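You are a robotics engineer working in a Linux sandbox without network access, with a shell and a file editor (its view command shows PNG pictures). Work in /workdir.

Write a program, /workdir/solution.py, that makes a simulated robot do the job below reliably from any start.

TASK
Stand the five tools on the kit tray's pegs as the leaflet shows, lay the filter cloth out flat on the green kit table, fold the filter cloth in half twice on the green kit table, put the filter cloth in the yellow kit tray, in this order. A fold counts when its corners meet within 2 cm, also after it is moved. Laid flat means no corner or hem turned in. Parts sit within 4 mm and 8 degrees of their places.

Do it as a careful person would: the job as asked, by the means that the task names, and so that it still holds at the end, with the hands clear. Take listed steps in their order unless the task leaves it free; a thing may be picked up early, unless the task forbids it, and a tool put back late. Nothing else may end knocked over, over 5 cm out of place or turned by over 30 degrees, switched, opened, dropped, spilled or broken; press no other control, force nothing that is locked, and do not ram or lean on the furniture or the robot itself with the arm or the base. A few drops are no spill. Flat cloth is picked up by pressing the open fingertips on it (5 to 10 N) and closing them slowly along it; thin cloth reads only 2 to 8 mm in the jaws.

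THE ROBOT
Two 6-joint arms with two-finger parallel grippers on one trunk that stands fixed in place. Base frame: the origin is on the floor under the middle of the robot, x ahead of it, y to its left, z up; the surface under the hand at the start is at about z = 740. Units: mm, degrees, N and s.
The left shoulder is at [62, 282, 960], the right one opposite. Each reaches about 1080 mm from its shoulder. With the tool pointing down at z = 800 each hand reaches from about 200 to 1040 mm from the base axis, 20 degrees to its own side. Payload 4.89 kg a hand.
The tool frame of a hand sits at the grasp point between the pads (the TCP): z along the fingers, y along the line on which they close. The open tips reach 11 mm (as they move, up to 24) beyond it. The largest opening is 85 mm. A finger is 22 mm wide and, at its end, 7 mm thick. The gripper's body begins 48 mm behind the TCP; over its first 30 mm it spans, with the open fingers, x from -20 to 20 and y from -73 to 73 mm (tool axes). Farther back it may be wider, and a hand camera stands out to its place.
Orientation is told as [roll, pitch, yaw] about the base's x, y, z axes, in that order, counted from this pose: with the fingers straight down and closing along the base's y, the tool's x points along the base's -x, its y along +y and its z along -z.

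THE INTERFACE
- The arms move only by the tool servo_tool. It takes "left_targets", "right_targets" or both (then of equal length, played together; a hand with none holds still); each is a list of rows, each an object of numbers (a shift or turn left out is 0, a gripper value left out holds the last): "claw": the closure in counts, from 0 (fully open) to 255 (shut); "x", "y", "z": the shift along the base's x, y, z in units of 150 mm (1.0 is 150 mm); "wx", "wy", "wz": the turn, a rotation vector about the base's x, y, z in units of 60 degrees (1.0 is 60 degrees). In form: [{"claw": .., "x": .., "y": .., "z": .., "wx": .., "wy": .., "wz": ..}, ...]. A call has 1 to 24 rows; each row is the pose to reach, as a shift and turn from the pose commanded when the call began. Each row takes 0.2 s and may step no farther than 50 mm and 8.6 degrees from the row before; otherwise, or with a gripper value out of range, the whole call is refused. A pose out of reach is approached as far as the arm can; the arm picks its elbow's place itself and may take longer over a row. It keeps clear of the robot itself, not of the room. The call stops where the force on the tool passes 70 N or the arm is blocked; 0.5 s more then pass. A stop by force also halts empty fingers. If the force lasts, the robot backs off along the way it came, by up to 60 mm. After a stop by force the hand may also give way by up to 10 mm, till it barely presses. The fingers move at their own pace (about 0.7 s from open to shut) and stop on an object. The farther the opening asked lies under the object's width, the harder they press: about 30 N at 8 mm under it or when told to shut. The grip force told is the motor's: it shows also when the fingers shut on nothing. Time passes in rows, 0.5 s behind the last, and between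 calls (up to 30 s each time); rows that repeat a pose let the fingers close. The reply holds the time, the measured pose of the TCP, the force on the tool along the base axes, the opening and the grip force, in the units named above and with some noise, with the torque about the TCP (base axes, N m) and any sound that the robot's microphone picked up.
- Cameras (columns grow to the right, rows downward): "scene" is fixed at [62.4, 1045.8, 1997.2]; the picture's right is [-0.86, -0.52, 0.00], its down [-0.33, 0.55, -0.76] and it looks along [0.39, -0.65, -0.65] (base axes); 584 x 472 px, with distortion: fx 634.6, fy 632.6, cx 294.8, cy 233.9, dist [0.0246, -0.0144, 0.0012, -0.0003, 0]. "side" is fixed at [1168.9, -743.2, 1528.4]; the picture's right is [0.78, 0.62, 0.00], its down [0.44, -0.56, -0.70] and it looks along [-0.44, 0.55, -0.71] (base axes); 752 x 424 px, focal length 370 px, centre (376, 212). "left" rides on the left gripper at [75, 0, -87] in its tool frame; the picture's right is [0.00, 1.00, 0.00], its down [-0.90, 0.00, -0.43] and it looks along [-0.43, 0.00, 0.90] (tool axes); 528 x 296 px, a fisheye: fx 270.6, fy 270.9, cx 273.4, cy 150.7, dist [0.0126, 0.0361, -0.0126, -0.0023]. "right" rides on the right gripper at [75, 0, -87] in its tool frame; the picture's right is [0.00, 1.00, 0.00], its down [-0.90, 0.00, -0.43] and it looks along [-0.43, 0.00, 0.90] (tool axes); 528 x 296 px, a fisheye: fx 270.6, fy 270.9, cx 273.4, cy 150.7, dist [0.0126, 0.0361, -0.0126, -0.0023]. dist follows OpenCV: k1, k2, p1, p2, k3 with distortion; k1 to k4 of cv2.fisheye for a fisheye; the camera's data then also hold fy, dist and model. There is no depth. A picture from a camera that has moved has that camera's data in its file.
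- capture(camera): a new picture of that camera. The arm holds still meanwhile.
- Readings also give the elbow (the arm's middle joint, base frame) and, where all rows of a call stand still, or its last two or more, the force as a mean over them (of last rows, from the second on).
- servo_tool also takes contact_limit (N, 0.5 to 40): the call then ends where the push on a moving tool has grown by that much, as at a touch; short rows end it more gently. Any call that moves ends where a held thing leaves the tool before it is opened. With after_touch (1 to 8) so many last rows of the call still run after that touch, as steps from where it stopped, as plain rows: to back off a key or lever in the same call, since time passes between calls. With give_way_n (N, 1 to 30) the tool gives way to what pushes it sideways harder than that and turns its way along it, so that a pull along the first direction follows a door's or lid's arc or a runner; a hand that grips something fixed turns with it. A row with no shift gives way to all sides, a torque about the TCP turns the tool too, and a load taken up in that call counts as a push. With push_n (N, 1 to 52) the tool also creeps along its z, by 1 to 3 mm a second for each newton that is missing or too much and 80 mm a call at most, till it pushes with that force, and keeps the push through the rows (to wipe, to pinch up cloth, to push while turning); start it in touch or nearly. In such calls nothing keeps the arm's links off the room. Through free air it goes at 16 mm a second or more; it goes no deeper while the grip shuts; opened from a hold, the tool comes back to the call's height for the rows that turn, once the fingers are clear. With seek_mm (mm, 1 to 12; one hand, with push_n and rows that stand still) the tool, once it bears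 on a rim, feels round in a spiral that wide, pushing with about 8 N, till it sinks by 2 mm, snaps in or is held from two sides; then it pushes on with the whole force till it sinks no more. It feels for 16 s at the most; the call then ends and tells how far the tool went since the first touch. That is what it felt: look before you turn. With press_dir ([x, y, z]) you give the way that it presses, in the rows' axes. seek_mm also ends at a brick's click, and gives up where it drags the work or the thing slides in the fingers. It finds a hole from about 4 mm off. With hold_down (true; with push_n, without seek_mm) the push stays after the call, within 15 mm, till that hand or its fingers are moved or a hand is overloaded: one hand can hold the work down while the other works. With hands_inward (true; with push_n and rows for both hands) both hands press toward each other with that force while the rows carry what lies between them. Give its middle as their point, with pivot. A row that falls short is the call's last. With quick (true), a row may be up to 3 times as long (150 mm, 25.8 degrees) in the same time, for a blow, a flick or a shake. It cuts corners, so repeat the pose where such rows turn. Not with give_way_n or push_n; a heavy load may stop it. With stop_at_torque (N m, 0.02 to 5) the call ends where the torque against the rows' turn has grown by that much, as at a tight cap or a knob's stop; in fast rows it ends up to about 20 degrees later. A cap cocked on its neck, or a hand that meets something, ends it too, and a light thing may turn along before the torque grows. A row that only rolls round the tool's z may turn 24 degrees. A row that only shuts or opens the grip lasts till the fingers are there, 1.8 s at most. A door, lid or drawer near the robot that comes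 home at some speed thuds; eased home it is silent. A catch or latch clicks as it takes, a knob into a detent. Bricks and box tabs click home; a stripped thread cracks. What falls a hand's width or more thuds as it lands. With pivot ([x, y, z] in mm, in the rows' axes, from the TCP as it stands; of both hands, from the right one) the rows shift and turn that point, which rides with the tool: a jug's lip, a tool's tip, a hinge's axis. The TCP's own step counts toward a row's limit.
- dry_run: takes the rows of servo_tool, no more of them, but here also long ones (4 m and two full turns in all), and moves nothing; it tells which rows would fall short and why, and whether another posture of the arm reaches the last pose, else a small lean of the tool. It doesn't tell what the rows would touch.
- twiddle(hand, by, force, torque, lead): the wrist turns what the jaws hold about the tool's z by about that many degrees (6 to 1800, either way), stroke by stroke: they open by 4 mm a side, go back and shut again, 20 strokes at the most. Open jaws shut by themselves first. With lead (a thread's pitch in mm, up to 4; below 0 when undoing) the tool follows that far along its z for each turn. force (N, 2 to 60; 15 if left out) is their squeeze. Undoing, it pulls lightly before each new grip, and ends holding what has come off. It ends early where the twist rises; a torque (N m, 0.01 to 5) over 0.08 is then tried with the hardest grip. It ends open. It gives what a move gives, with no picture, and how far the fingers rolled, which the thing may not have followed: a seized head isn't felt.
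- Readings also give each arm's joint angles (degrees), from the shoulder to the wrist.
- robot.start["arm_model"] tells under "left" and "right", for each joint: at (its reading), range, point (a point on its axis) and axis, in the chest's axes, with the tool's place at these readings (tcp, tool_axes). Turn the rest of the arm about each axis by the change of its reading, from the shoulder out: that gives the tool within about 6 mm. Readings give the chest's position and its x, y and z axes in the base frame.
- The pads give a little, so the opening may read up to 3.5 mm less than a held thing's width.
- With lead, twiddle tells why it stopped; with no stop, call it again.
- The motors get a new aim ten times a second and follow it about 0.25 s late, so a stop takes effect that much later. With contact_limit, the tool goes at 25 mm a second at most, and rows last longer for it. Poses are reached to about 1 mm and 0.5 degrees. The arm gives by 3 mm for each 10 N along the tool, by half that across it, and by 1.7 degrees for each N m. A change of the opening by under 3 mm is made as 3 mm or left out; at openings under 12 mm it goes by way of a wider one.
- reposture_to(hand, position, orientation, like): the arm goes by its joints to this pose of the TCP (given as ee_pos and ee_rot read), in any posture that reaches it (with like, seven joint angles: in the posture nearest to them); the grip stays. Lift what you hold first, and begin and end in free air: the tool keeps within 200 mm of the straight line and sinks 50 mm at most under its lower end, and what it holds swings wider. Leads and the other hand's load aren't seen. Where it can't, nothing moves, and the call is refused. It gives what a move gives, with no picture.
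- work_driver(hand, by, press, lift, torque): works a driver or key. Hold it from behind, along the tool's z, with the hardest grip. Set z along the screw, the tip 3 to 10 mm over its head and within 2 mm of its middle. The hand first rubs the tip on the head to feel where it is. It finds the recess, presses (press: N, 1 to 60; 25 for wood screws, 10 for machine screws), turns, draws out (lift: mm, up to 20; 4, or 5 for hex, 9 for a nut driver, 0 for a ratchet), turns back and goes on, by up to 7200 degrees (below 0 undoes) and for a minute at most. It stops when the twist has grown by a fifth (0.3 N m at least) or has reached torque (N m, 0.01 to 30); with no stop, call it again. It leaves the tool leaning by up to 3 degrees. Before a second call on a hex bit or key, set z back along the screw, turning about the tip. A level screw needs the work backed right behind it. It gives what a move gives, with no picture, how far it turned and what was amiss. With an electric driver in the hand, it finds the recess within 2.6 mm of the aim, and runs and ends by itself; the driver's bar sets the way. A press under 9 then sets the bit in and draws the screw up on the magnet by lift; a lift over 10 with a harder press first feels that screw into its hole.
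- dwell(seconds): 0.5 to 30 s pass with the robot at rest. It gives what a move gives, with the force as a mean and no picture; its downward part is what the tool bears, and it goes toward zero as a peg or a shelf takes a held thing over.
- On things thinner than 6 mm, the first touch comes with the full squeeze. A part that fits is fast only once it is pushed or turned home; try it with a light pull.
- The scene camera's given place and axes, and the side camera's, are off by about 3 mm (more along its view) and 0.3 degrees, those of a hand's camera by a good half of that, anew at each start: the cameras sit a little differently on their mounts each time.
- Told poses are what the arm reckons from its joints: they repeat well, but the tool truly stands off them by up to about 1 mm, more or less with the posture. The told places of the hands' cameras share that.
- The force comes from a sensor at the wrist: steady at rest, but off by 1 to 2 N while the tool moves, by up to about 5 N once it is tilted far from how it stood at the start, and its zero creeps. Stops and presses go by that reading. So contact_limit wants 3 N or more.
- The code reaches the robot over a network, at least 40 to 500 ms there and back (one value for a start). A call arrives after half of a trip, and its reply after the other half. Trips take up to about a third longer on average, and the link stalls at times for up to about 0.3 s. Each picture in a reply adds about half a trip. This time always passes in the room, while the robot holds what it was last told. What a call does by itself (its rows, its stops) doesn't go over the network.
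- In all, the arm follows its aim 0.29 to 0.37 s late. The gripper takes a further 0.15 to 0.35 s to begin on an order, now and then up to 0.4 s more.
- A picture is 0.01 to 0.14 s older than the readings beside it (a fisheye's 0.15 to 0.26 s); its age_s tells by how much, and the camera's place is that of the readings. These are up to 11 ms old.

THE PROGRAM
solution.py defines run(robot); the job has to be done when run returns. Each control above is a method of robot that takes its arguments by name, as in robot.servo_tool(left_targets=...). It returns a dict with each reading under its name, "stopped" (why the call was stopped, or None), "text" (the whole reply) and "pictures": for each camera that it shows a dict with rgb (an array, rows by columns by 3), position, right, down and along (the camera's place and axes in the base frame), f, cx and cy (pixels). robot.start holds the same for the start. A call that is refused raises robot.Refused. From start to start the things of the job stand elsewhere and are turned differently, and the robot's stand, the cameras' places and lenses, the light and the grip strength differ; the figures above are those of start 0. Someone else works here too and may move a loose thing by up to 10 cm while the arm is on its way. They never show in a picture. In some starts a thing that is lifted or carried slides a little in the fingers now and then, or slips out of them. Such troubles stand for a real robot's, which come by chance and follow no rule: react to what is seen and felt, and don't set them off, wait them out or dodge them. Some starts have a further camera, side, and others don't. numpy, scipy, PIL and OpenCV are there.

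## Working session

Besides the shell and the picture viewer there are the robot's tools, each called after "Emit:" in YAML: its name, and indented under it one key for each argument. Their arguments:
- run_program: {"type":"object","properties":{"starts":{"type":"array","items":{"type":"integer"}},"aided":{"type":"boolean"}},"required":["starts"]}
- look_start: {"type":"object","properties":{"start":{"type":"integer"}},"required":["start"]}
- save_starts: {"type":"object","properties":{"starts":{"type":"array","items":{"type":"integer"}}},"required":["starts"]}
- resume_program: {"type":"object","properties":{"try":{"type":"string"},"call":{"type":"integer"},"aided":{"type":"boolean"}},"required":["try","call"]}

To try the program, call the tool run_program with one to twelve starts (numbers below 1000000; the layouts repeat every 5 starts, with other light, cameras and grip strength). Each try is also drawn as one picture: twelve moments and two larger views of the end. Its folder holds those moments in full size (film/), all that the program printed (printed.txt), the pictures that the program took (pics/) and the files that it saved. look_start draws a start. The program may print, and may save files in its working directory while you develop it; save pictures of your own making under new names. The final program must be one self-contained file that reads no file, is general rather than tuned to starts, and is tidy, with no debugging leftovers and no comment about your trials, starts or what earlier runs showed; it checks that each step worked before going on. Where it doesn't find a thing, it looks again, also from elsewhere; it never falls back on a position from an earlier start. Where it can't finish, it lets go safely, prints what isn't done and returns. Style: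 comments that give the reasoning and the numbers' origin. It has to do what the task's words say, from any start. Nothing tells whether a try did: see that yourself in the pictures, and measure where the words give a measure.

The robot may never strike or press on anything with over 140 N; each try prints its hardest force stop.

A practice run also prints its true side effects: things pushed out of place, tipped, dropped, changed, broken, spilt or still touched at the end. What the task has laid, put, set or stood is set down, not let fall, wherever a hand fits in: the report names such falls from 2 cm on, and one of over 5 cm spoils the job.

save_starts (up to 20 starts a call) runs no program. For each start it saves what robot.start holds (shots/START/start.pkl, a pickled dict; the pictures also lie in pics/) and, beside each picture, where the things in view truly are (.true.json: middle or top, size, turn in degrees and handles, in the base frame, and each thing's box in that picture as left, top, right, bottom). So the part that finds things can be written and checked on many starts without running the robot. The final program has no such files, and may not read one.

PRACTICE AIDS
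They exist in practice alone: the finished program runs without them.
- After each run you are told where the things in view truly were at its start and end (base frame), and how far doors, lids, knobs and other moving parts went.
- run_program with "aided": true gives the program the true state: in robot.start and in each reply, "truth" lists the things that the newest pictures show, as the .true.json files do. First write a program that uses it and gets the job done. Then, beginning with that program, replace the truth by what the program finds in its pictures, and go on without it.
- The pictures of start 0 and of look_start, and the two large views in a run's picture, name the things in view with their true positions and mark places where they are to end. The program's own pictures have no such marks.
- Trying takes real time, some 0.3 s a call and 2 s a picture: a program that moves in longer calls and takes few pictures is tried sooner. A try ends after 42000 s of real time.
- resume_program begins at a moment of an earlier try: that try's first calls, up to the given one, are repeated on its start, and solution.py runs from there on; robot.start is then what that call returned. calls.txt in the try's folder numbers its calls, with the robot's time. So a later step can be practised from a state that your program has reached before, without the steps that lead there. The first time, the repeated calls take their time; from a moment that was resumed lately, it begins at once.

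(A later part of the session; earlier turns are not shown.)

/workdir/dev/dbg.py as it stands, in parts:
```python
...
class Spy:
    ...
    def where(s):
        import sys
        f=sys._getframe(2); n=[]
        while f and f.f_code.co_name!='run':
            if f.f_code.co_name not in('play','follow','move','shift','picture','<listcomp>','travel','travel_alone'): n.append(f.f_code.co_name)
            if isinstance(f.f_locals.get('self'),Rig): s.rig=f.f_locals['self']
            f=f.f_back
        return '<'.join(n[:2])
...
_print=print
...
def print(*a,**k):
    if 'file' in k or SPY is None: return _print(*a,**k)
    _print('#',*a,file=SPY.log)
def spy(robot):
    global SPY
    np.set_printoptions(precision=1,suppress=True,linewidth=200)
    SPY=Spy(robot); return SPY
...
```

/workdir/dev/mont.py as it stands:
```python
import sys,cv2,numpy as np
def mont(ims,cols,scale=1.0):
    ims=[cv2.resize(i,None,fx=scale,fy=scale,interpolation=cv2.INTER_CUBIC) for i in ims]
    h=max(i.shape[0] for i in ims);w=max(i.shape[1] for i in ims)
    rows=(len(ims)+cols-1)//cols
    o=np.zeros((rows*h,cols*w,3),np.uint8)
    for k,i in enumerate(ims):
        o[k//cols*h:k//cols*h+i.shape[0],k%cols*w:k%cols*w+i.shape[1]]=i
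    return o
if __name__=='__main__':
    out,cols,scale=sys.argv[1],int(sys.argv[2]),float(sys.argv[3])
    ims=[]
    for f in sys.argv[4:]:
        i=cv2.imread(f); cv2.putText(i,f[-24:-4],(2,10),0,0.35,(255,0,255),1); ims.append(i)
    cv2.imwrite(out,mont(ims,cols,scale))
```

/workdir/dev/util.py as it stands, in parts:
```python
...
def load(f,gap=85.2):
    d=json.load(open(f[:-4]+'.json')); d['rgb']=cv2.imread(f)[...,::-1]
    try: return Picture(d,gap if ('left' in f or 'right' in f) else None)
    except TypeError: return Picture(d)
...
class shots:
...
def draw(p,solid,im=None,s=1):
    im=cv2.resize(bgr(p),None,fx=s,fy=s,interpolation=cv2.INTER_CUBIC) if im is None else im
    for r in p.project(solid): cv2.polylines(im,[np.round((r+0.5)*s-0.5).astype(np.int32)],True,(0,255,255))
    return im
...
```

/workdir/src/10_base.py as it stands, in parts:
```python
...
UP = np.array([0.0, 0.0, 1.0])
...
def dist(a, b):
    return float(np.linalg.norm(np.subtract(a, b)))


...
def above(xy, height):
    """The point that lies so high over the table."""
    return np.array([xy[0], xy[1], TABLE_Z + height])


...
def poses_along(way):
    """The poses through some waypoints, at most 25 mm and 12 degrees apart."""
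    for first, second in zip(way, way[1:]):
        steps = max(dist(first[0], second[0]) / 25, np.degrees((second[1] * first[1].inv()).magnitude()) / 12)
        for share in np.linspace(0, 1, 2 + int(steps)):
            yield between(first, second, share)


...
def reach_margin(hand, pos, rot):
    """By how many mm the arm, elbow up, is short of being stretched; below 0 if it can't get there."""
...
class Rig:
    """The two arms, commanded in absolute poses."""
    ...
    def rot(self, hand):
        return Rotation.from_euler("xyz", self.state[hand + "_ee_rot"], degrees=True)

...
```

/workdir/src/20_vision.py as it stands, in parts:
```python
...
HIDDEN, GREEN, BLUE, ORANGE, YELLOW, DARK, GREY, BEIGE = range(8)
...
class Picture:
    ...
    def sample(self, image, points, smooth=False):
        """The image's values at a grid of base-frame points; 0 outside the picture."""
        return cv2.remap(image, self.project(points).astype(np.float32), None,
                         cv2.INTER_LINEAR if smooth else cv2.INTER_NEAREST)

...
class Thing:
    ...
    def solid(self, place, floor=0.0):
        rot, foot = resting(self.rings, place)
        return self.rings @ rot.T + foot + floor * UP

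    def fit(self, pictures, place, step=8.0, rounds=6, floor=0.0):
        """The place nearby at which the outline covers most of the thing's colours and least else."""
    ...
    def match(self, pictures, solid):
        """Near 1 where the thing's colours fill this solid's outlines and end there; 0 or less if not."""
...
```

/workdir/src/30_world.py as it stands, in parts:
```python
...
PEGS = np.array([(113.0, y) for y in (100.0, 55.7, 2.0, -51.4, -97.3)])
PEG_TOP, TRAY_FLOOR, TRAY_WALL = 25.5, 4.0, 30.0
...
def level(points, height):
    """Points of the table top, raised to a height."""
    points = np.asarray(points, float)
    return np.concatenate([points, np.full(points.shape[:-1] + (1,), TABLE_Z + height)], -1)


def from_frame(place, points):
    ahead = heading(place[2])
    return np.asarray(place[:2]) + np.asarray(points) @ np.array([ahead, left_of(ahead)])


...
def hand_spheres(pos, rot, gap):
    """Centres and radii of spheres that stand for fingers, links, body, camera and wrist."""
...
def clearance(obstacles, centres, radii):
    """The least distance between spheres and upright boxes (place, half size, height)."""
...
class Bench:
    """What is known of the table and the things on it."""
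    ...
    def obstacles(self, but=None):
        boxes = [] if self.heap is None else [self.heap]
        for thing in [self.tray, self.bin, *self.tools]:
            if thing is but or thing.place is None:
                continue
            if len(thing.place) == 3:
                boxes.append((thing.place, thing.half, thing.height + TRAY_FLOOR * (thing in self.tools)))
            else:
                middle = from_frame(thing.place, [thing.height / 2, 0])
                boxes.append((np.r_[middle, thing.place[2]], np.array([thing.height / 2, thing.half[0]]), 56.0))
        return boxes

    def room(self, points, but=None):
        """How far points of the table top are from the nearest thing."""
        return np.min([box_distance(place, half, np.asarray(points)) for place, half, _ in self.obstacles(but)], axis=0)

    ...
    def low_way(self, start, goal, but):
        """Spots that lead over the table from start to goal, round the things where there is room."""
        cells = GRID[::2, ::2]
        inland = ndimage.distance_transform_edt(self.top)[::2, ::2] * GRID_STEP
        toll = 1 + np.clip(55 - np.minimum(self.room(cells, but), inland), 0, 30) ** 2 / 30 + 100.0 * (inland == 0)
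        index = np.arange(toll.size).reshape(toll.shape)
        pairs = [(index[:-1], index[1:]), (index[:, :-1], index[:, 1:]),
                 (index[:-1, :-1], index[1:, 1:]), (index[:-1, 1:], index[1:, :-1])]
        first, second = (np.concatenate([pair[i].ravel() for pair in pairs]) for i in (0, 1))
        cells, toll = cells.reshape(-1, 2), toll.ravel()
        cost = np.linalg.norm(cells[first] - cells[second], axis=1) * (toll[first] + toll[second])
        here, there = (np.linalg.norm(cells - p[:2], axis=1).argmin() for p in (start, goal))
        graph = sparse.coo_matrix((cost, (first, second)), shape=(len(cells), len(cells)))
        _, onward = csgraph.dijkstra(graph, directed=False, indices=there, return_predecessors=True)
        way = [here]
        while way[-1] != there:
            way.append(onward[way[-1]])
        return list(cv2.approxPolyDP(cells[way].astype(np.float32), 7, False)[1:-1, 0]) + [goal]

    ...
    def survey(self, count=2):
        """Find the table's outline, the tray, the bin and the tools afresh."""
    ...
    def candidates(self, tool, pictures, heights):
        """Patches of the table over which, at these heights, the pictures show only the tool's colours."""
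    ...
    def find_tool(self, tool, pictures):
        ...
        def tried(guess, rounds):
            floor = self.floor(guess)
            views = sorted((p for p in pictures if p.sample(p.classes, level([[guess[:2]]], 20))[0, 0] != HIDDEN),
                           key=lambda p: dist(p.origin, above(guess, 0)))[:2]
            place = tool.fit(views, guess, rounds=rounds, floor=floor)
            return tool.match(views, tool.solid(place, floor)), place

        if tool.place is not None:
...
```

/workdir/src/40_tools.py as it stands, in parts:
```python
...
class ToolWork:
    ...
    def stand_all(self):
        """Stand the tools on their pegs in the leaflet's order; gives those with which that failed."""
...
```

```bash
cd /workdir; cat src/40_tools.py; cat dev/dbg.py dev/mk.sh dev/util.py dev/show.py
```

```text
# --------------------------------------------------------------------------
# The tools.  Only the right hand reaches the pegs, so the left one sets
# down within its reach those that stand too far to the left.
# --------------------------------------------------------------------------
# Above the 1 to 2 N by which the force reading is off in motion.
TOUCH = 5.0


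class ToolWork:
    def __init__(self, bench):
        self.bench = bench
        self.rig = bench.rig

    def wanted_yaw(self, tool):
        """The leaflet's view from above has the crevice tool's slot along the row, the upholstery tool's across."""
        return self.bench.tray.place[2] + (0.0 if tool.name == "upholstery tool" else 90.0)

    def grip_for(self, hand, tool):
        """The best upright grip on a standing tool and the room around it; None if out of reach.

        A flat tool is taken by its faces, which sets its yaw exactly.
        """
        pos = above(tool.place, tool.grip_height + self.bench.floor(tool.place))
        wanted = self.wanted_yaw(tool)
        if tool.round:
            liked = wanted if hand == "right" else 0.0
            yaws = liked + np.arange(-120, 61, 15)
        else:
            liked = wanted - 180 if hand == "left" and wanted > 45 else wanted
            yaws = liked + wrap(tool.place[2] - liked, 180) + np.array([-180, 0, 180])
        others = self.bench.obstacles(but=tool)
        grips = [(min(clearance(others, *hand_spheres(pos, facing(yaw), tool.grip_width + 26)), 14.0), yaw)
                 for yaw in yaws if reach_margin(hand, pos + 70 * UP, facing(yaw)) > 6]
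        return max(grips, key=lambda grip: grip[0] - 0.04 * abs(grip[1] - liked), default=None)

    def free_spot(self, tool):
        """A bare place on the table that both hands reach."""
        spots = np.array([(x, y) for x in range(680, 800, 20) for y in range(-180, 61, 20)], float)
        spots = np.array([s for s in spots if all(reach_margin(h, above(s, 200), facing(0)) > 15 for h in HANDS)])
        return spots[np.argmax(np.minimum(self.bench.room(spots, but=tool), 130) - 0.05 * np.linalg.norm(spots - (720, -110), axis=1))]

    def holds(self, hand, tool):
        return abs(self.rig.gap(hand) - tool.grip_width) < 0.5 * tool.grip_width

    def pick(self, hand, tool):
        """Take a standing tool; gives its foot's place in the hand's frame."""
        rig, bench = self.rig, self.bench
        floor = bench.floor(tool.place)
        for _ in range(3):
            grip = self.grip_for(hand, tool)
            if grip is None:
                raise Trouble(f"the {tool.name} is out of the {hand} hand's reach")
            # From just over the tool it is seen once more, as it may have been moved meanwhile.
            bench.travel_alone(hand, above(tool.place, floor + tool.height + 32), facing(grip[1]))
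            views = [rig.picture(hand)]
            place = tool.fit(views, tool.place, floor=floor)
            if tool.match(views, tool.solid(place, floor)) < 0.5:
                raise Trouble(f"the {tool.name} is no longer where it was")
            moved, tool.place = dist(place[:2], tool.place[:2]), place
            if moved < 10:
                break
        if not tool.round:
            grip = self.grip_for(hand, tool) or grip
        opening = min(tool.grip_width + 26, MAX_GAP)
        rig.move(hand, above(tool.place, floor + tool.height + 30), facing(grip[1]), gap=opening)
        if rig.move(hand, above(tool.place, floor + tool.grip_height), contact_limit=TOUCH):
            raise Trouble(f"the fingers touched something on the way down to the {tool.name}")
        rig.jaws({hand: 0.0})
        if not self.holds(hand, tool):
            raise Trouble(f"the fingers missed the {tool.name}")
        rig.shift(hand, 22 * UP + (PEG_TOP * UP if bench.on_peg(tool) else 0), speed=100)
        return self.foot_in_hand(hand, tool, rig.picture(hand))

    def foot_in_hand(self, hand, tool, picture, guess=(0.0, 0.0, 0.0)):
        """How a held tool sits in the fingers: its foot's shift along the tool's x and z, and its swing."""
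        if not self.holds(hand, tool):
            raise Trouble(f"the {tool.name} has left the {hand} hand")
        pos, axes = self.rig.pos(hand), tool_axes(self.rig.rot(hand))

        def solid(seat):
            rings = tool.rings @ Rotation.from_euler("y", seat[2], degrees=True).as_matrix().T
            return pos + (rings * [1, 1, -1] + [seat[0], 0, tool.grip_height + seat[1]]) @ axes.T
        seat = climb(lambda s: class_counts(*silhouette(picture, solid(s))) @ tool.weights, guess, [4, 4, 4], 5)
        if tool.match([picture], solid(seat)) < 0.3:
            raise Trouble(f"the {tool.name} is not seen in the {hand} hand")
        return seat

    def carry(self, hand, tool, spots, yaw, lowest):
        """Take the held tool over some spots, with its foot as low as clears everything."""
        rig = self.rig
        start, turned = rig.aim[hand]
        obstacles = self.bench.obstacles(but=tool)
        spots = [start[:2]] + self.bench.low_way(start, spots[0], tool) + spots[1:]
        # The hand turns on the longest leg, which is where there is most room.
        longest = np.argmax(np.linalg.norm(np.diff(spots, axis=0), axis=1))

        def room(pos, rot):
            load = pos - np.outer(tool.grip_height - np.array([12.0, 60.0]), UP)
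            return min(clearance(obstacles, load, np.array([20.0, tool.half[0]])),
                       clearance(obstacles, *hand_spheres(pos, rot, rig.gap(hand))))
        for foot in np.arange(lowest, 171.0, 15.0):
            way = [(above(spot, foot + tool.grip_height), turned if i <= longest else facing(yaw))
                   for i, spot in enumerate(spots)]
            if all(room(*pose) > 8 for pose in poses_along(way)):
                break
        stopped = rig.follow({hand: [(pos, within_reach(hand, pos, rot)) for pos, rot in way]}, speed=160)
        if stopped or not self.holds(hand, tool):
            raise Trouble(stopped or f"the {tool.name} has left the {hand} hand")

    def let_go(self, hand, tool):
        """Open by a little only, as neighbours may stand close, and rise clear of the tool."""
        self.rig.jaws({hand: min(self.rig.gap(hand) + 14, MAX_GAP)})
        self.rig.shift(hand, (tool.height - tool.grip_height + 45) * UP, speed=150)

    def set_down(self, hand, tool, spot, yaw):
        self.carry(hand, tool, [spot], yaw, 22.0)
        if self.rig.pos(hand)[2] > TABLE_Z + tool.grip_height + 30:
            self.rig.move(hand, above(spot, tool.grip_height + 22))
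        self.rig.move(hand, above(spot, tool.grip_height - 8), speed=25, contact_limit=TOUCH)
        self.let_go(hand, tool)
        tool.place = np.r_[spot, yaw]

    def pass_over(self, tool):
        self.pick("left", tool)
        yaw = self.rig.state["left_ee_rot"][2]
        self.set_down("left", tool, self.free_spot(tool), yaw + (0 if tool.round else wrap(self.wanted_yaw(tool) - yaw, 180)))

    def put_on_peg(self, tool):
        rig, bench = self.rig, self.bench
        taken = self.pick("right", tool)
        yaw, peg = self.wanted_yaw(tool), bench.peg(tool)
        ahead = heading(bench.tray.place[2])
        # With the peg off to one side of the fingers, one picture shows both it and the held tool.
        spots = [peg - 75 * ahead] if tool.name != "upholstery tool" else [peg - 90 * ahead - 60 * left_of(ahead),
                                                                           peg - 65 * left_of(ahead)]
        spots[-1] = spots[-1] + 25 * heading(yaw)
        self.carry("right", tool, spots, yaw, 48.0)
        picture = rig.picture("right")
        seat = self.foot_in_hand("right", tool, picture, taken)
        found = find_peg(picture, peg)
        print(tool.name, "seat", taken, seat, "peg", None if found is None else found - peg)  # DBG
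        if found is None or dist(found, peg) > 4:
            bench.gauged = False
            raise Trouble("the peg is no longer where it was")
        rot = facing(yaw)
        rig.follow({"right": [(above(peg, rig.aim["right"][0][2] - TABLE_Z), rot), (above(peg, tool.grip_height + PEG_TOP + 12), rot)]}, speed=150)
        rig.move("right", above(peg, tool.grip_height - 4), speed=25, contact_limit=TOUCH)
        if rig.pos("right")[2] - TABLE_Z - tool.grip_height > TRAY_FLOOR + 8:
            rig.play({"right": [(*rig.aim["right"], None)] * 3}, push_n=10, seek_mm=6)
        else:
            rig.play({"right": [(*rig.aim["right"], None)] * 3}, push_n=10)
        if rig.pos("right")[2] - TABLE_Z - tool.grip_height > TRAY_FLOOR + 3:
            raise Trouble(f"the {tool.name} does not go onto its peg")
        self.let_go("right", tool)
        tool.place = np.r_[peg, yaw]

    # ---- a tool that has fallen over ----

    def plan_raising(self, tool):
        """A grip on a fallen tool's socket and the way to where it is set down: (hand, waypoints, upright).

        The hand leans toward the tool's mouth, so that a quarter turn stands the tool up and leaves the
        hand leaning the other way.  Where no arm can do that, the tool is first laid down at a better place.
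        """
        rot, foot = resting(tool.rings, tool.place)
        axis = rot[:, 2]
        socket = foot + 21 * axis + self.bench.floor(tool.place) * UP
        across = unit(np.cross(UP, axis))
        obstacles = self.bench.obstacles(but=tool)
        table = [((self.bench.front + 400, 0, 0), np.array([400.0, 1000.0]), 0.0)]
        spot = self.free_spot(tool)
        raised = Rotation.from_rotvec(-across * np.arccos(axis[2]))
        plans = []
        for hand, lean, side, roll in itertools.product(HANDS, (45, 35, 25, 0, -25, -45), (1, -1), (0, 15, -15)):
            along = Rotation.from_rotvec(across * (90 + lean), degrees=True).apply(axis)
            axes = np.array([np.cross(side * across, along), side * across, along]).T
            grip = Rotation.from_rotvec(axis * roll, degrees=True) * Rotation.from_matrix(axes @ TOOL_AXES)
            # The socket's middle lies 9 mm up the pads, which keeps the tips off the table.
            pos = socket - (14 + 0.3 * abs(roll)) * tool_axes(grip)[:, 2]
            lifted = pos + 60 * UP
            room = clearance(obstacles, *hand_spheres(pos, grip, 54))
            if min(reach_margin(hand, p, grip) for p in (pos, lifted)) < 4 or room < -4:
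                continue
            for upright, yaw in itertools.product((True, False), range(-180, 180, 20)):
                turn = Rotation.from_euler("z", yaw, degrees=True) * (raised if upright else Rotation.identity())
                if (lean < 25 or roll) if upright else abs(wrap(bearing(turn.apply(axis)) - 180)) > 100:
                    continue
                end = above(spot, 21 if upright else 19) + turn.apply(pos - socket)
                cost = (300 * (not upright) + abs(lean - 45 * upright) + 3 * abs(roll) + 0.2 * abs(yaw) - 10 * min(room, 6)
                        + 0.1 * np.degrees(grip.magnitude()))
                plans.append((cost, hand, [(pos, grip), (lifted, grip), (np.r_[end[:2], lifted[2]], turn * grip),
                                           (end, turn * grip)], upright))
        for _, hand, way, upright in sorted(plans, key=lambda plan: plan[0]):
            if all(reach_margin(hand, *pose) > 4 and clearance(obstacles + table, *hand_spheres(*pose, 50)) > 0
                   for pose in poses_along(way[1:])):
                return hand, way, upright
        raise Trouble(f"the fallen {tool.name} is out of reach")

    def raise_fallen(self, tool):
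        rig, bench = self.rig, self.bench
        middle = from_frame(tool.place, [0.4 * tool.height, 0])
        hand = min(HANDS, key=lambda h: dist(middle, arm_base(h)[:2]))
        views = []
        for aside in (-70, 70):
            pos = above(middle + [0, aside], 170)
            bench.travel_alone(hand, pos, within_reach(hand, pos, facing(0)))
            views.append(rig.picture(hand))
        tool.place = None
        tool.place = bench.find_tool(tool, views)
        if tool.place is None or len(tool.place) == 3:
            return
        hand, (grip, lifted, over, end), upright = self.plan_raising(tool)
        bench.travel_alone(hand, *lifted, gap=54)
        rig.move(hand, grip[0] + 32 * UP)
        if rig.move(hand, *grip, contact_limit=TOUCH) and dist(rig.pos(hand), grip[0]) > 6:
            raise Trouble(f"the fingers touched something on the way down to the fallen {tool.name}")
        rig.jaws({hand: 0.0})
        if not 28 < rig.gap(hand) < 48:
            raise Trouble(f"the fingers missed the fallen {tool.name}")
        stopped = rig.follow({hand: [lifted, over, (end[0] + 18 * UP, end[1])]}, speed=160)
        rig.shift(hand, -(rig.pos(hand)[2] - end[0][2] + 12) * UP, speed=25, contact_limit=TOUCH)
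        rig.jaws({hand: 60.0})
        back = rig.aim[hand][0] - 70 * tool_axes(rig.aim[hand][1])[:, 2]
        rig.follow({hand: [(back, rig.aim[hand][1]), (above(back, 180), within_reach(hand, above(back, 180), rig.aim[hand][1]))]})
        if stopped:
            raise Trouble(stopped)
        bench.survey(1)

    # ---- the whole step ----

    def misplaced(self):
        """Look at the row from two sides; gives the tools that are not seen on their pegs as wanted."""
        bench, views = self.bench, []
        for aside in (-60, 60):
            pos = above(from_frame(bench.tray.place, (75, aside)), 200)
            bench.travel_alone("right", pos, within_reach("right", pos, facing(bench.tray.place[2])))
            views.append(self.rig.picture("right"))
        wrong = []
        for tool in bench.tools:
            wanted = np.r_[bench.peg(tool), self.wanted_yaw(tool)]
            place = tool.fit(views, wanted, step=4.0, floor=TRAY_FLOOR)
            print(tool.name, place - wanted, tool.match(views, tool.solid(place, TRAY_FLOOR)))  # DBG
            if (tool.match(views, tool.solid(place, TRAY_FLOOR)) < 0.35 or dist(place[:2], wanted[:2]) > 6
                    or abs(place[2] - wanted[2]) > 8):
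                wrong.append(tool)
        return wrong

    def recover(self, tool):
        """Set down what a hand still holds, free the hands and look at everything anew."""
        rig = self.rig
        for hand in HANDS:
            if self.holds(hand, tool) and rig.state[hand + "_grasp_force"] > 5 and tool_axes(rig.rot(hand))[2, 2] < -0.97:
                self.set_down(hand, tool, self.free_spot(tool), rig.state[hand + "_ee_rot"][2])
            elif rig.pos(hand)[2] < TABLE_Z + 160:
                rig.jaws({hand: min(rig.gap(hand) + 12, MAX_GAP)})
                rig.move(hand, above(rig.pos(hand), 180))
        self.bench.survey()

    def advance(self, tool):
        """Take the next step with a tool that is not on its peg yet."""
        if tool.place is None:
            self.bench.survey(len(LOOKOUTS))
        elif not self.bench.gauged:
            self.bench.gauge_tray()
        elif len(tool.place) > 3:
            self.raise_fallen(tool)
        else:
            right, left = self.grip_for("right", tool), self.grip_for("left", tool)
            if right is not None and (left is None or right[0] > min(left[0] - 1, 6)):
                self.put_on_peg(tool)
                return True
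            self.pass_over(tool)
        return False

    def stand_all(self):
        """Stand the tools on their pegs in the leaflet's order; gives those with which that failed."""
        todo = self.bench.tools
        for _ in range(3):
            for tool in todo:
                troubled = False
                for _ in range(14):
                    try:
                        if troubled:
                            self.recover(tool)
                        troubled = False
                        if self.advance(tool):
                            break
                    except Trouble as trouble:
                        print(f"{tool.name}: {trouble}")
                        troubled = True
            todo = self.misplaced()
            if not todo:
                break
            self.bench.survey()
        return todo


import time, pickle
T0=time.time()
class Spy:
    def __init__(s,r): s.r=r; s.start=r.start; s.Refused=r.Refused; s.log=open('log.txt','w',buffering=1); s.last=r.start; s.meta=[]; s.rig=None; s.n=0
    def where(s):
        import sys
        f=sys._getframe(2); n=[]
        while f and f.f_code.co_name!='run':
            if f.f_code.co_name not in('play','follow','move','shift','picture','<listcomp>','travel','travel_alone'): n.append(f.f_code.co_name)
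            if isinstance(f.f_locals.get('self'),Rig): s.rig=f.f_locals['self']
            f=f.f_back
        return '<'.join(n[:2])
    def servo_tool(s,**k):
        r=s.last=s.r.servo_tool(**k); s.n+=1
        t=' '.join('%s %s %s F%s g%.1f'%(h[0].upper(),np.round(np.subtract(r[h+'_ee_pos'],[0,0,740]),1).tolist(),np.round(r[h+'_ee_rot']).astype(int).tolist(),np.round(r[h+'_contact_force']).astype(int).tolist(),r[h+'_finger_gap']) for h in HANDS if h+'_targets' in k).replace(', ',',')
        extra=[l[:150] for l in r['text'].split('\n') if not l.startswith(('left_','right_','chest','time_s','left joints','right joints'))]
        print(s.n,'t%.0f/%d'%(r['time_s'],time.time()-T0),s.where(),t,*extra,file=s.log)
        return r
    def capture(s,camera):
        r=s.r.capture(camera=camera); s.n+=1; w=s.where()
        tr=r.get('truth'); tr=tr['things'] if isinstance(tr,dict) else tr
        s.truth=tr; c=[t for t in tr or [] if t['name']=='filter cloth']
        s.meta.append(dict(n=s.n,cam=camera,where=w,gap=s.last.get(camera+'_finger_gap'),truth=tr,state={k:v for k,v in s.last.items() if k.endswith(('ee_pos','ee_rot','gap','time_s'))},mount=s.rig.mount_error.get(camera) if s.rig else None))
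        pickle.dump(s.meta,open('meta.pkl','wb'))
        print(s.n,'PIC',len(s.meta)-1,camera,w,*([str((np.array(c[0]['own_corners'])-[0,0,740]).astype(int).tolist()).replace(' ',''),c[0]['lies_open'],c[0]['top_z']-740] if c and SHOWCLOTH else []),file=s.log)
        return r
    def __getattr__(s,n): return getattr(s.r,n)
SHOWCLOTH=True
_print=print
SPY=None
def print(*a,**k):
    if 'file' in k or SPY is None: return _print(*a,**k)
    _print('#',*a,file=SPY.log)
def spy(robot):
    global SPY
    np.set_printoptions(precision=1,suppress=True,linewidth=200)
    SPY=Spy(robot); return SPY
def cloth(c='side'):
    SPY.capture(camera=c)
    for t in SPY.truth or []:
        if t['name']=='filter cloth': return np.array(t['own_corners'])
#!/bin/bash
# usage: dev/mk.sh < main   -> solution.py = src + dbg + main
cd /workdir; cat src/*.py dev/dbg.py - > solution.py; python3 -m py_compile solution.py; date
import sys,glob,json,os,cv2,numpy as np
sys.path.insert(0,'/workdir/dev')
from mont import mont
def lib():
    g={}
    exec(compile(''.join(open(f).read() for f in sorted(glob.glob('/workdir/src/*.py'))),'lib','exec'),g); return g
globals().update({k:v for k,v in lib().items() if k[0]!='_'})
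def rundir(n): return glob.glob('/workdir/runs/%03d_*'%n)[0]
def load(f,gap=85.2):
    d=json.load(open(f[:-4]+'.json')); d['rgb']=cv2.imread(f)[...,::-1]
    try: return Picture(d,gap if ('left' in f or 'right' in f) else None)
    except TypeError: return Picture(d)
def pic(run,n,gap=85.2): return load(glob.glob(rundir(run)+'/pics/%03d_*.png'%n)[0],gap)
import pickle
def rdir(run,start=None): return sorted(glob.glob('/workdir/runs/%03d_start%s'%(run,'*' if start is None else start)))[0]
class shots:
    def __init__(s,run,start=None):
        d=rdir(run,start); s.meta=pickle.load(open(d+'/meta.pkl','rb'))
        s.files=sorted(glob.glob(d+'/pics/*.png'),key=lambda f:int(os.path.basename(f).split('_')[0]))[-len(s.meta):]
    def __len__(s): return len(s.meta)
    def __getitem__(s,i):
        m=s.meta[i]; f=s.files[i]; d=json.load(open(f[:-4]+'.json')); d['rgb']=cv2.imread(f)[...,::-1]
        p=Picture(d,m['gap'] if m['gap'] is not None else 85,m['mount'] if m['mount'] is not None else np.zeros(6)); p.meta=m; return p
PAL=np.array([[255,0,255],[0,140,0],[255,0,0],[0,100,255],[0,255,255],[0,0,0],[128,128,128],[200,230,255]],np.uint8)
def bgr(p): return p.rgb[...,::-1].copy()
def draw(p,solid,im=None,s=1):
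    im=cv2.resize(bgr(p),None,fx=s,fy=s,interpolation=cv2.INTER_CUBIC) if im is None else im
    for r in p.project(solid): cv2.polylines(im,[np.round((r+0.5)*s-0.5).astype(np.int32)],True,(0,255,255))
    return im
np.set_printoptions(precision=1,suppress=True,linewidth=200)
from util import *
# show.py run start idxlist [cols] [width]
run=int(sys.argv[1]) if sys.argv[1]!='last' else int(sorted(glob.glob('/workdir/runs/*'))[-1].split('/')[-1][:3])
a=sys.argv[2:]+[None]*5
S=shots(run,None if a[0] in(None,'-') else a[0]); cols,w=int(a[2] or 3),int(a[3] or 440)
idx=range(len(S)) if a[1] in(None,'-') else [i for t in a[1].split(',') for i in (range(int(t.split(':')[0]),min(len(S),int(t.split(':')[1])+1)) if ':' in t else [int(t)])]
ims=[]
for k in idx:
    i=cv2.imread(S.files[k]); s=min(w/i.shape[1],w*0.565/i.shape[0]); i=cv2.resize(i,None,fx=s,fy=s,interpolation=cv2.INTER_AREA if s<1 else cv2.INTER_CUBIC)
    cv2.putText(i,'%d %s %s'%(k,S.meta[k]['cam'],S.meta[k]['where']),(2,12),0,0.45,(255,0,255),1); ims.append(i)
cv2.imwrite('/workdir/tmp/a.png',mont(ims,cols))
```

View /workdir/start0/pics/000_side.png

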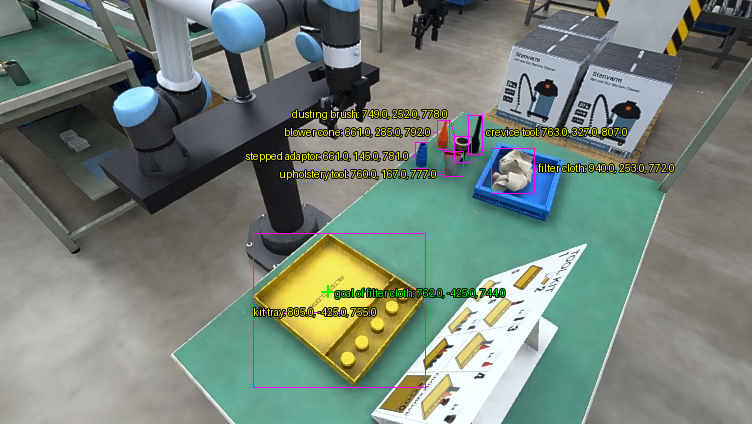

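```bash
cd /workdir; cat tmp/t.py; python3 - <<'E'
import json
d=json.load(open('shots/0/pics/000_side.true.json')) if False else None
import glob
f=glob.glob('shots/0/pics/*side*.true.json')[0]
d=json.load(open(f))
th=d['things'] if isinstance(d,dict) else d
for t in th:
    if 'cloth' in t['name'] or 'tray' in t['name']: print(json.dumps(t))
if isinstance(d,dict): print({k:v for k,v in d.items() if k!='things'})
E
ls runs/007_start0 runs/008_start4; nproc; python3 -c "import mujoco; print(mujoco.__version__)"
```

```text
import sys,time; sys.path.insert(0,'dev')
from util import *
for st in (1,2,4):
    S=shots(8,st); P=[S[i] for i in range(4)]
    b=Bench(None); b.look_over=lambda c:P
    t=time.time(); b.survey(); print(time.time()-t,b.tray.place,b.bin.place,b.heap); print([t.place for t in b.tools],[round(t.match(P,t.solid(t.place)),2) for t in b.tools])
    t=time.time(); print(np.array(b.low_way(b.tools[0].place,np.array([720,-120.]),b.tools[0])).tolist(),time.time()-t)
w=ToolWork(b); T=b.tools[0]
for xy in((874,-137),(700,-200),(760,-420),(950,-100),(700,450),(1020,-200)):
  o=[]
  for yaw in range(0,360,45):
    T.place=np.r_[xy,yaw,90,90,0]; t=time.time()
    try: h,way,u=w.plan_raising(T); o.append((h[0],int(u),round(time.time()-t,1)))
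    except Trouble as e: o.append(None)
  print(xy,o)
{"name": "filter cloth", "centre": [940.0, 253.0, 772.0], "corners": [[985.0, 178.0, 784.0], [958.0, 372.0, 774.0], [890.0, 359.0, 779.0], [914.0, 148.0, 754.0]], "top_z": 828.0, "own_corners": [[887.0, 219.0, 749.0], [941.0, 145.0, 749.0], [999.0, 251.0, 765.0], [958.0, 372.0, 774.0]], "lies_open": 0.19, "box": [491, 148, 534, 193]}
{"name": "yellow kit tray", "top": [762.0, -425.0, 744.0], "size": [246.0, 220.0], "yaw": -90.0}
{"name": "kit tray", "centre": [805.0, -425.0, 755.0], "size": [254.0, 314.0, 30.0], "yaw": -90.0, "tilt": 0, "foot_top_z": [740.0, 770.0], "box": [253, 233, 425, 387]}
{'time_s': 0.0}
runs/007_start0:
calls.txt
film
film.png
pics
printed.txt
solution.py

runs/008_start4:
calls.txt
film
film.png
log.txt
meta.pkl
pics
printed.txt
solution.py
2
3.10.0
```

```bash
cd /workdir; cat > tmp/t2.py <<'E'
import sys,time; sys.path.insert(0,'dev')
from util import *
S=shots(8,2); P=[S[i] for i in range(4)]
b=Bench(None); b.look_over=lambda c:P
b.survey(); T=b.tools[0]
for cells in b.candidates(T,P,T.height*np.array([.15,.45,.75])):
    for yaw in (0,90):
        g=[*cells.mean(0),yaw]
        views = sorted((p for p in P if p.sample(p.classes, level([[g[:2]]], 20))[0, 0] != HIDDEN),key=lambda p: dist(p.origin, above(g, 0)))[:2]
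        pl=T.fit(views,g,rounds=3); print(len(cells),g,len(views),pl,T.match(views,T.solid(pl)))
ims=[draw(p,T.solid(T.place)) for p in P]
cv2.imwrite('tmp/a.png',mont(ims,2))
E
python3 tmp/t2.py
```

```text
158 [np.float64(1072.4050632911392), np.float64(-638.9113924050633), 0] 1 [1072.4 -638.9   -6. ] 0.9224067057477838
158 [np.float64(1072.4050632911392), np.float64(-638.9113924050633), 90] 1 [1072.4 -638.9   90. ] 0.0
46 [np.float64(759.2608695652174), np.float64(343.6521739130435), 0] 2 [759.3 343.7  78. ] 0.8762745716388101
46 [np.float64(759.2608695652174), np.float64(343.6521739130435), 90] 2 [759.3 343.7  78. ] 0.8762745716388101
45 [np.float64(1095.2), np.float64(472.4), 0] 1 [1101.2  470.4    0. ] 0.0
45 [np.float64(1095.2), np.float64(472.4), 90] 1 [1101.2  472.4   90. ] 0.0
42 [np.float64(753.1428571428571), np.float64(238.85714285714286), 0] 2 [757.1 240.9 -78. ] 0.0
42 [np.float64(753.1428571428571), np.float64(238.85714285714286), 90] 2 [757.1 240.9 102. ] 0.0
38 [np.float64(1112.842105263158), np.float64(-121.52631578947368), 0] 0 [1112.8 -121.5    0. ] 0.0
38 [np.float64(1112.842105263158), np.float64(-121.52631578947368), 90] 0 [1112.8 -121.5   90. ] 0.0
37 [np.float64(1097.3513513513512), np.float64(108.10810810810811), 0] 0 [1097.4  108.1    0. ] 0.0
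37 [np.float64(1097.3513513513512), np.float64(108.10810810810811), 90] 0 [1097.4  108.1   90. ] 0.0
```

View /workdir/tmp/a.png

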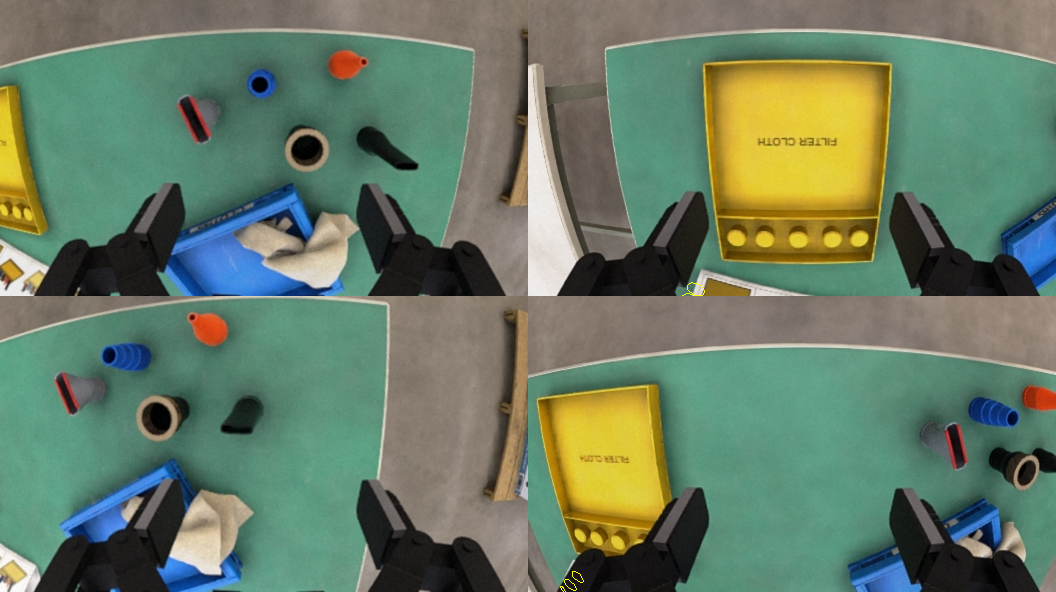

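```bash
cd /workdir; grep -n "share" src/30_world.py | head; grep -n "reachable\|walls" src/*.py | head
```

```text
(no output)
```

```bash
cd /workdir; python3 - <<'E'
import re
f='src/30_world.py'; s=open(f).read()
s=s.replace("""            return tool.match(views, tool.solid(place, floor)), place
""","""            solid = tool.solid(place, floor)
            # A sliver that peeps out from behind a finger proves nothing.
            shown = max((np.mean(p.sample(p.classes, solid) != HIDDEN) for p in views), default=0.0)
            return tool.match(views, solid) * min(shown / 0.7, 1.0), place
""")
s=s.replace("""        toll = 1 + np.clip(55 - np.minimum(self.room(cells, but), inland), 0, 30) ** 2 / 30 + 100.0 * (inland == 0)
""","""        barred = (inland == 0) | (cells[..., 0] > max(start[0], goal[0]) + 60)
        toll = 1 + np.clip(55 - np.minimum(self.room(cells, but), inland), 0, 30) ** 2 / 100 + 100.0 * barred
""")
s=s.replace("""            if len(thing.place) == 3:
                boxes.append((thing.place, thing.half, thing.height + TRAY_FLOOR * (thing in self.tools)))
""","""            if thing not in self.tools:
                for side in np.array([(1, 0), (-1, 0), (0, 1), (0, -1)]):
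                    wall = np.r_[from_frame(thing.place, side * (thing.half - 3)), thing.place[2]]
                    boxes.append((wall, np.where(side, 3.0, thing.half), thing.height))
                if thing is self.tray:
                    row = np.r_[from_frame(thing.place, (PEGS[0, 0], 0)), thing.place[2]]
                    boxes.append((row, thing.half - (PEGS[0, 0], 0), PEG_TOP))
            elif len(thing.place) == 3:
                boxes.append((thing.place, thing.half, thing.height + TRAY_FLOOR))
""")
open(f,'w').write(s)
f='src/40_tools.py'; s=open(f).read()
s=s.replace("""            for upright, yaw in itertools.product((True, False), range(-180, 180, 20)):
""","""            for upright, yaw, high in itertools.product((True, False), range(-180, 180, 20), (0, 130)):
""")
s=s.replace("""                        + 0.1 * np.degrees(grip.magnitude()))
                plans.append((cost, hand, [(pos, grip), (lifted, grip), (np.r_[end[:2], lifted[2]], turn * grip),
                                           (end, turn * grip)], upright))
        for _, hand, way, upright in sorted(plans, key=lambda plan: plan[0]):
            if all(reach_margin(hand, *pose) > 4 and clearance(obstacles + table, *hand_spheres(*pose, 50)) > 0
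                   for pose in poses_along(way[1:])):
""","""                        + 0.1 * np.degrees(grip.magnitude()) + high)
                plans.append((cost, hand, [(pos, grip), (lifted + high * UP, grip),
                                           (np.r_[end[:2], lifted[2] + high], turn * grip), (end, turn * grip)], upright))
        for _, hand, way, upright in sorted(plans, key=lambda plan: plan[0]):
            load = way[0][1].inv().apply(socket + np.outer([0, 0.5, 1], (tool.height - 21) * axis) - way[0][0])
            if reach_margin(hand, *way[-1]) > 4 and all(
                    reach_margin(hand, pos, rot) > 4 and clearance(obstacles + table, *hand_spheres(pos, rot, 50)) > 0
                    and clearance(obstacles, pos + rot.apply(load), 20.0) > 5 for pos, rot in poses_along(way[1:])):
""")
open(f,'w').write(s)
E
python3 tmp/t.py
```

```text
0.9866249561309814 [ 806. -426.    0.] [952.5 228.3   2.3] (array([929.9, 276.3,   8.7]), array([ 62.7, 121.8]), 90.0)
[array([786. , 369.4,  69.8]), array([738.8, 152.1,   0. ]), array([761.2, 249.3,   0. ]), array([670.4, 134.8,   0. ]), array([758.9,  63. ,  -3.8])] [np.float64(0.86), np.float64(0.94), np.float64(0.9), np.float64(0.98), np.float64(0.84)]
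[[756.0, 340.0], [720.0, 340.0], [672.0, 292.0], [672.0, 16.0], [720.0, -32.0], [720.0, -120.0]] 0.02081608772277832
1.0128264427185059 [ 802. -430.    0.] [992.9 161.3  26.9] (array([924.7, 243.5,  56.3]), array([86.5, 67.4]), 90.0)
[array([759.3, 344.7,  81.8]), array([651.5, 297.5,   0. ]), array([758. , 240.9,   0. ]), array([679.9, 184.2,   0. ]), array([720. , 102.6,  24.8])] [np.float64(0.81), np.float64(0.93), np.float64(0.91), np.float64(0.98), np.float64(0.84)]
[[768.0, 328.0], [792.0, 328.0], [816.0, 304.0], [816.0, 256.0], [804.0, 244.0], [816.0, 76.0], [720.0, -20.0], [720.0, -120.0]] 0.019272327423095703
0.8609054088592529 [ 802. -426.    0.] [1021.   135.9    0. ] (array([939.9, 277.3,   9.9]), array([ 68.9, 121.8]), 90.0)
[array([818.5, 353.9,  66.8]), array([734.6, 162. ,   0. ]), array([802.9, 239.2,   0. ]), array([644.4, 213.5,   0. ]), array([746.9,  79.8, -23.4])] [np.float64(0.87), np.float64(0.96), np.float64(0.95), np.float64(0.99), np.float64(0.8)]
[[792.0, 352.0], [720.0, 292.0], [720.0, 232.0], [684.0, 196.0], [684.0, 172.0], [660.0, 136.0], [660.0, 40.0], [720.0, -20.0], [720.0, -120.0]] 0.014664888381958008
(874, -137) [('r', 0, 0.1), ('r', 0, 0.1), ('l', 1, 0.2), ('r', 1, 0.3), ('r', 1, 0.2), ('r', 1, 0.1), ('r', 1, 0.1), ('r', 0, 0.1)]
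(700, -200) [('r', 1, 0.1), ('r', 1, 0.2), ('r', 1, 0.2), ('r', 1, 0.2), ('r', 1, 0.2), ('l', 1, 0.2), ('r', 1, 0.3), ('r', 1, 0.2)]
(760, -420) [('r', 1, 0.1), ('r', 1, 0.1), ('r', 1, 0.1), ('r', 1, 0.1), ('r', 1, 0.1), ('r', 1, 0.1), ('r', 1, 0.1), ('r', 1, 0.1)]
(950, -100) [('r', 0, 0.1), ('r', 0, 0.1), ('r', 0, 0.1), ('r', 1, 0.1), ('r', 1, 0.1), ('r', 1, 0.1), ('r', 1, 0.1), ('r', 0, 0.1)]
(700, 450) [('l', 1, 0.2), ('l', 1, 0.8), ('l', 1, 0.9), ('l', 1, 0.9), ('l', 1, 0.6), ('l', 1, 0.7), ('l', 1, 0.5), ('l', 1, 0.4)]
(1020, -200) [('r', 0, 0.1), ('r', 0, 0.1), ('r', 0, 0.1), ('r', 1, 0.1), ('r', 1, 0.1), ('r', 1, 0.1), ('r', 0, 0.1), ('r', 0, 0.1)]
```

```bash
cd /workdir; dev/mk.sh <<'E'
def run(robot):
    global SHOWCLOTH
    SHOWCLOTH=False
    rig=Rig(spy(robot)); b=Bench(rig); b.survey()
    print([t.place for t in b.tools])
    left=ToolWork(b).stand_all(); _print([t.name for t in left])
E
```

```text
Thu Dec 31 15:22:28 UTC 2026
```

Emit:
run_program:
  starts: [0]
  aided: true

```text
start 0: the program ran to its end; ended at 1380 s after 873 calls; force stops 0; side effects: wk brush on the floor; picture: runs/009_start0/film.png
truly, at the start (base frame, mm): crevice tool middle [763.0, 327.0, 807.0], turned -56.0 degrees; blower cone middle [661.0, 285.0, 792.0], turned -100.0 degrees; dusting brush middle [749.0, 252.0, 778.0], turned -87.0 degrees; stepped adaptor middle [661.0, 145.0, 781.0], turned -68.0 degrees; upholstery tool middle [760.0, 167.0, 777.0], turned -64.0 degrees; filter cloth middle [940.0, 253.0, 772.0], its own corners [[887.0, 219.0, 749.0], [941.0, 145.0, 749.0], [999.0, 251.0, 765.0], [958.0, 372.0, 774.0]], 19% lying open; green kit table top [965.0, -100.0, 740.0], turned -90.0 degrees; yellow kit tray top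 [762.0, -425.0, 744.0], turned -90.0 degrees; kit tray middle [805.0, -425.0, 755.0], turned -90.0 degrees
truly, at the end (base frame, mm): crevice tool middle [931.0, -326.0, 811.0], turned -88.0 degrees; blower cone middle [932.0, -370.0, 796.0], turned -99.0 degrees; dusting brush middle [240.0, -359.0, 25.0], turned 39.0 degrees; stepped adaptor middle [935.0, -478.0, 785.0], turned -68.0 degrees; upholstery tool middle [936.0, -524.0, 781.0], turned -87.0 degrees; filter cloth middle [940.0, 253.0, 772.0], its own corners [[887.0, 219.0, 749.0], [941.0, 145.0, 749.0], [999.0, 251.0, 765.0], [958.0, 372.0, 774.0]], 19% lying open; green kit table top [965.0, -100.0, 740.0], turned -90.0 degrees; yellow kit tray top [778.0, -430.0, 744.0], turned -89.0 degrees; cloth bin middle [963.0, 254.0, 762.0], turned -80.0 degrees
['dusting brush']
```

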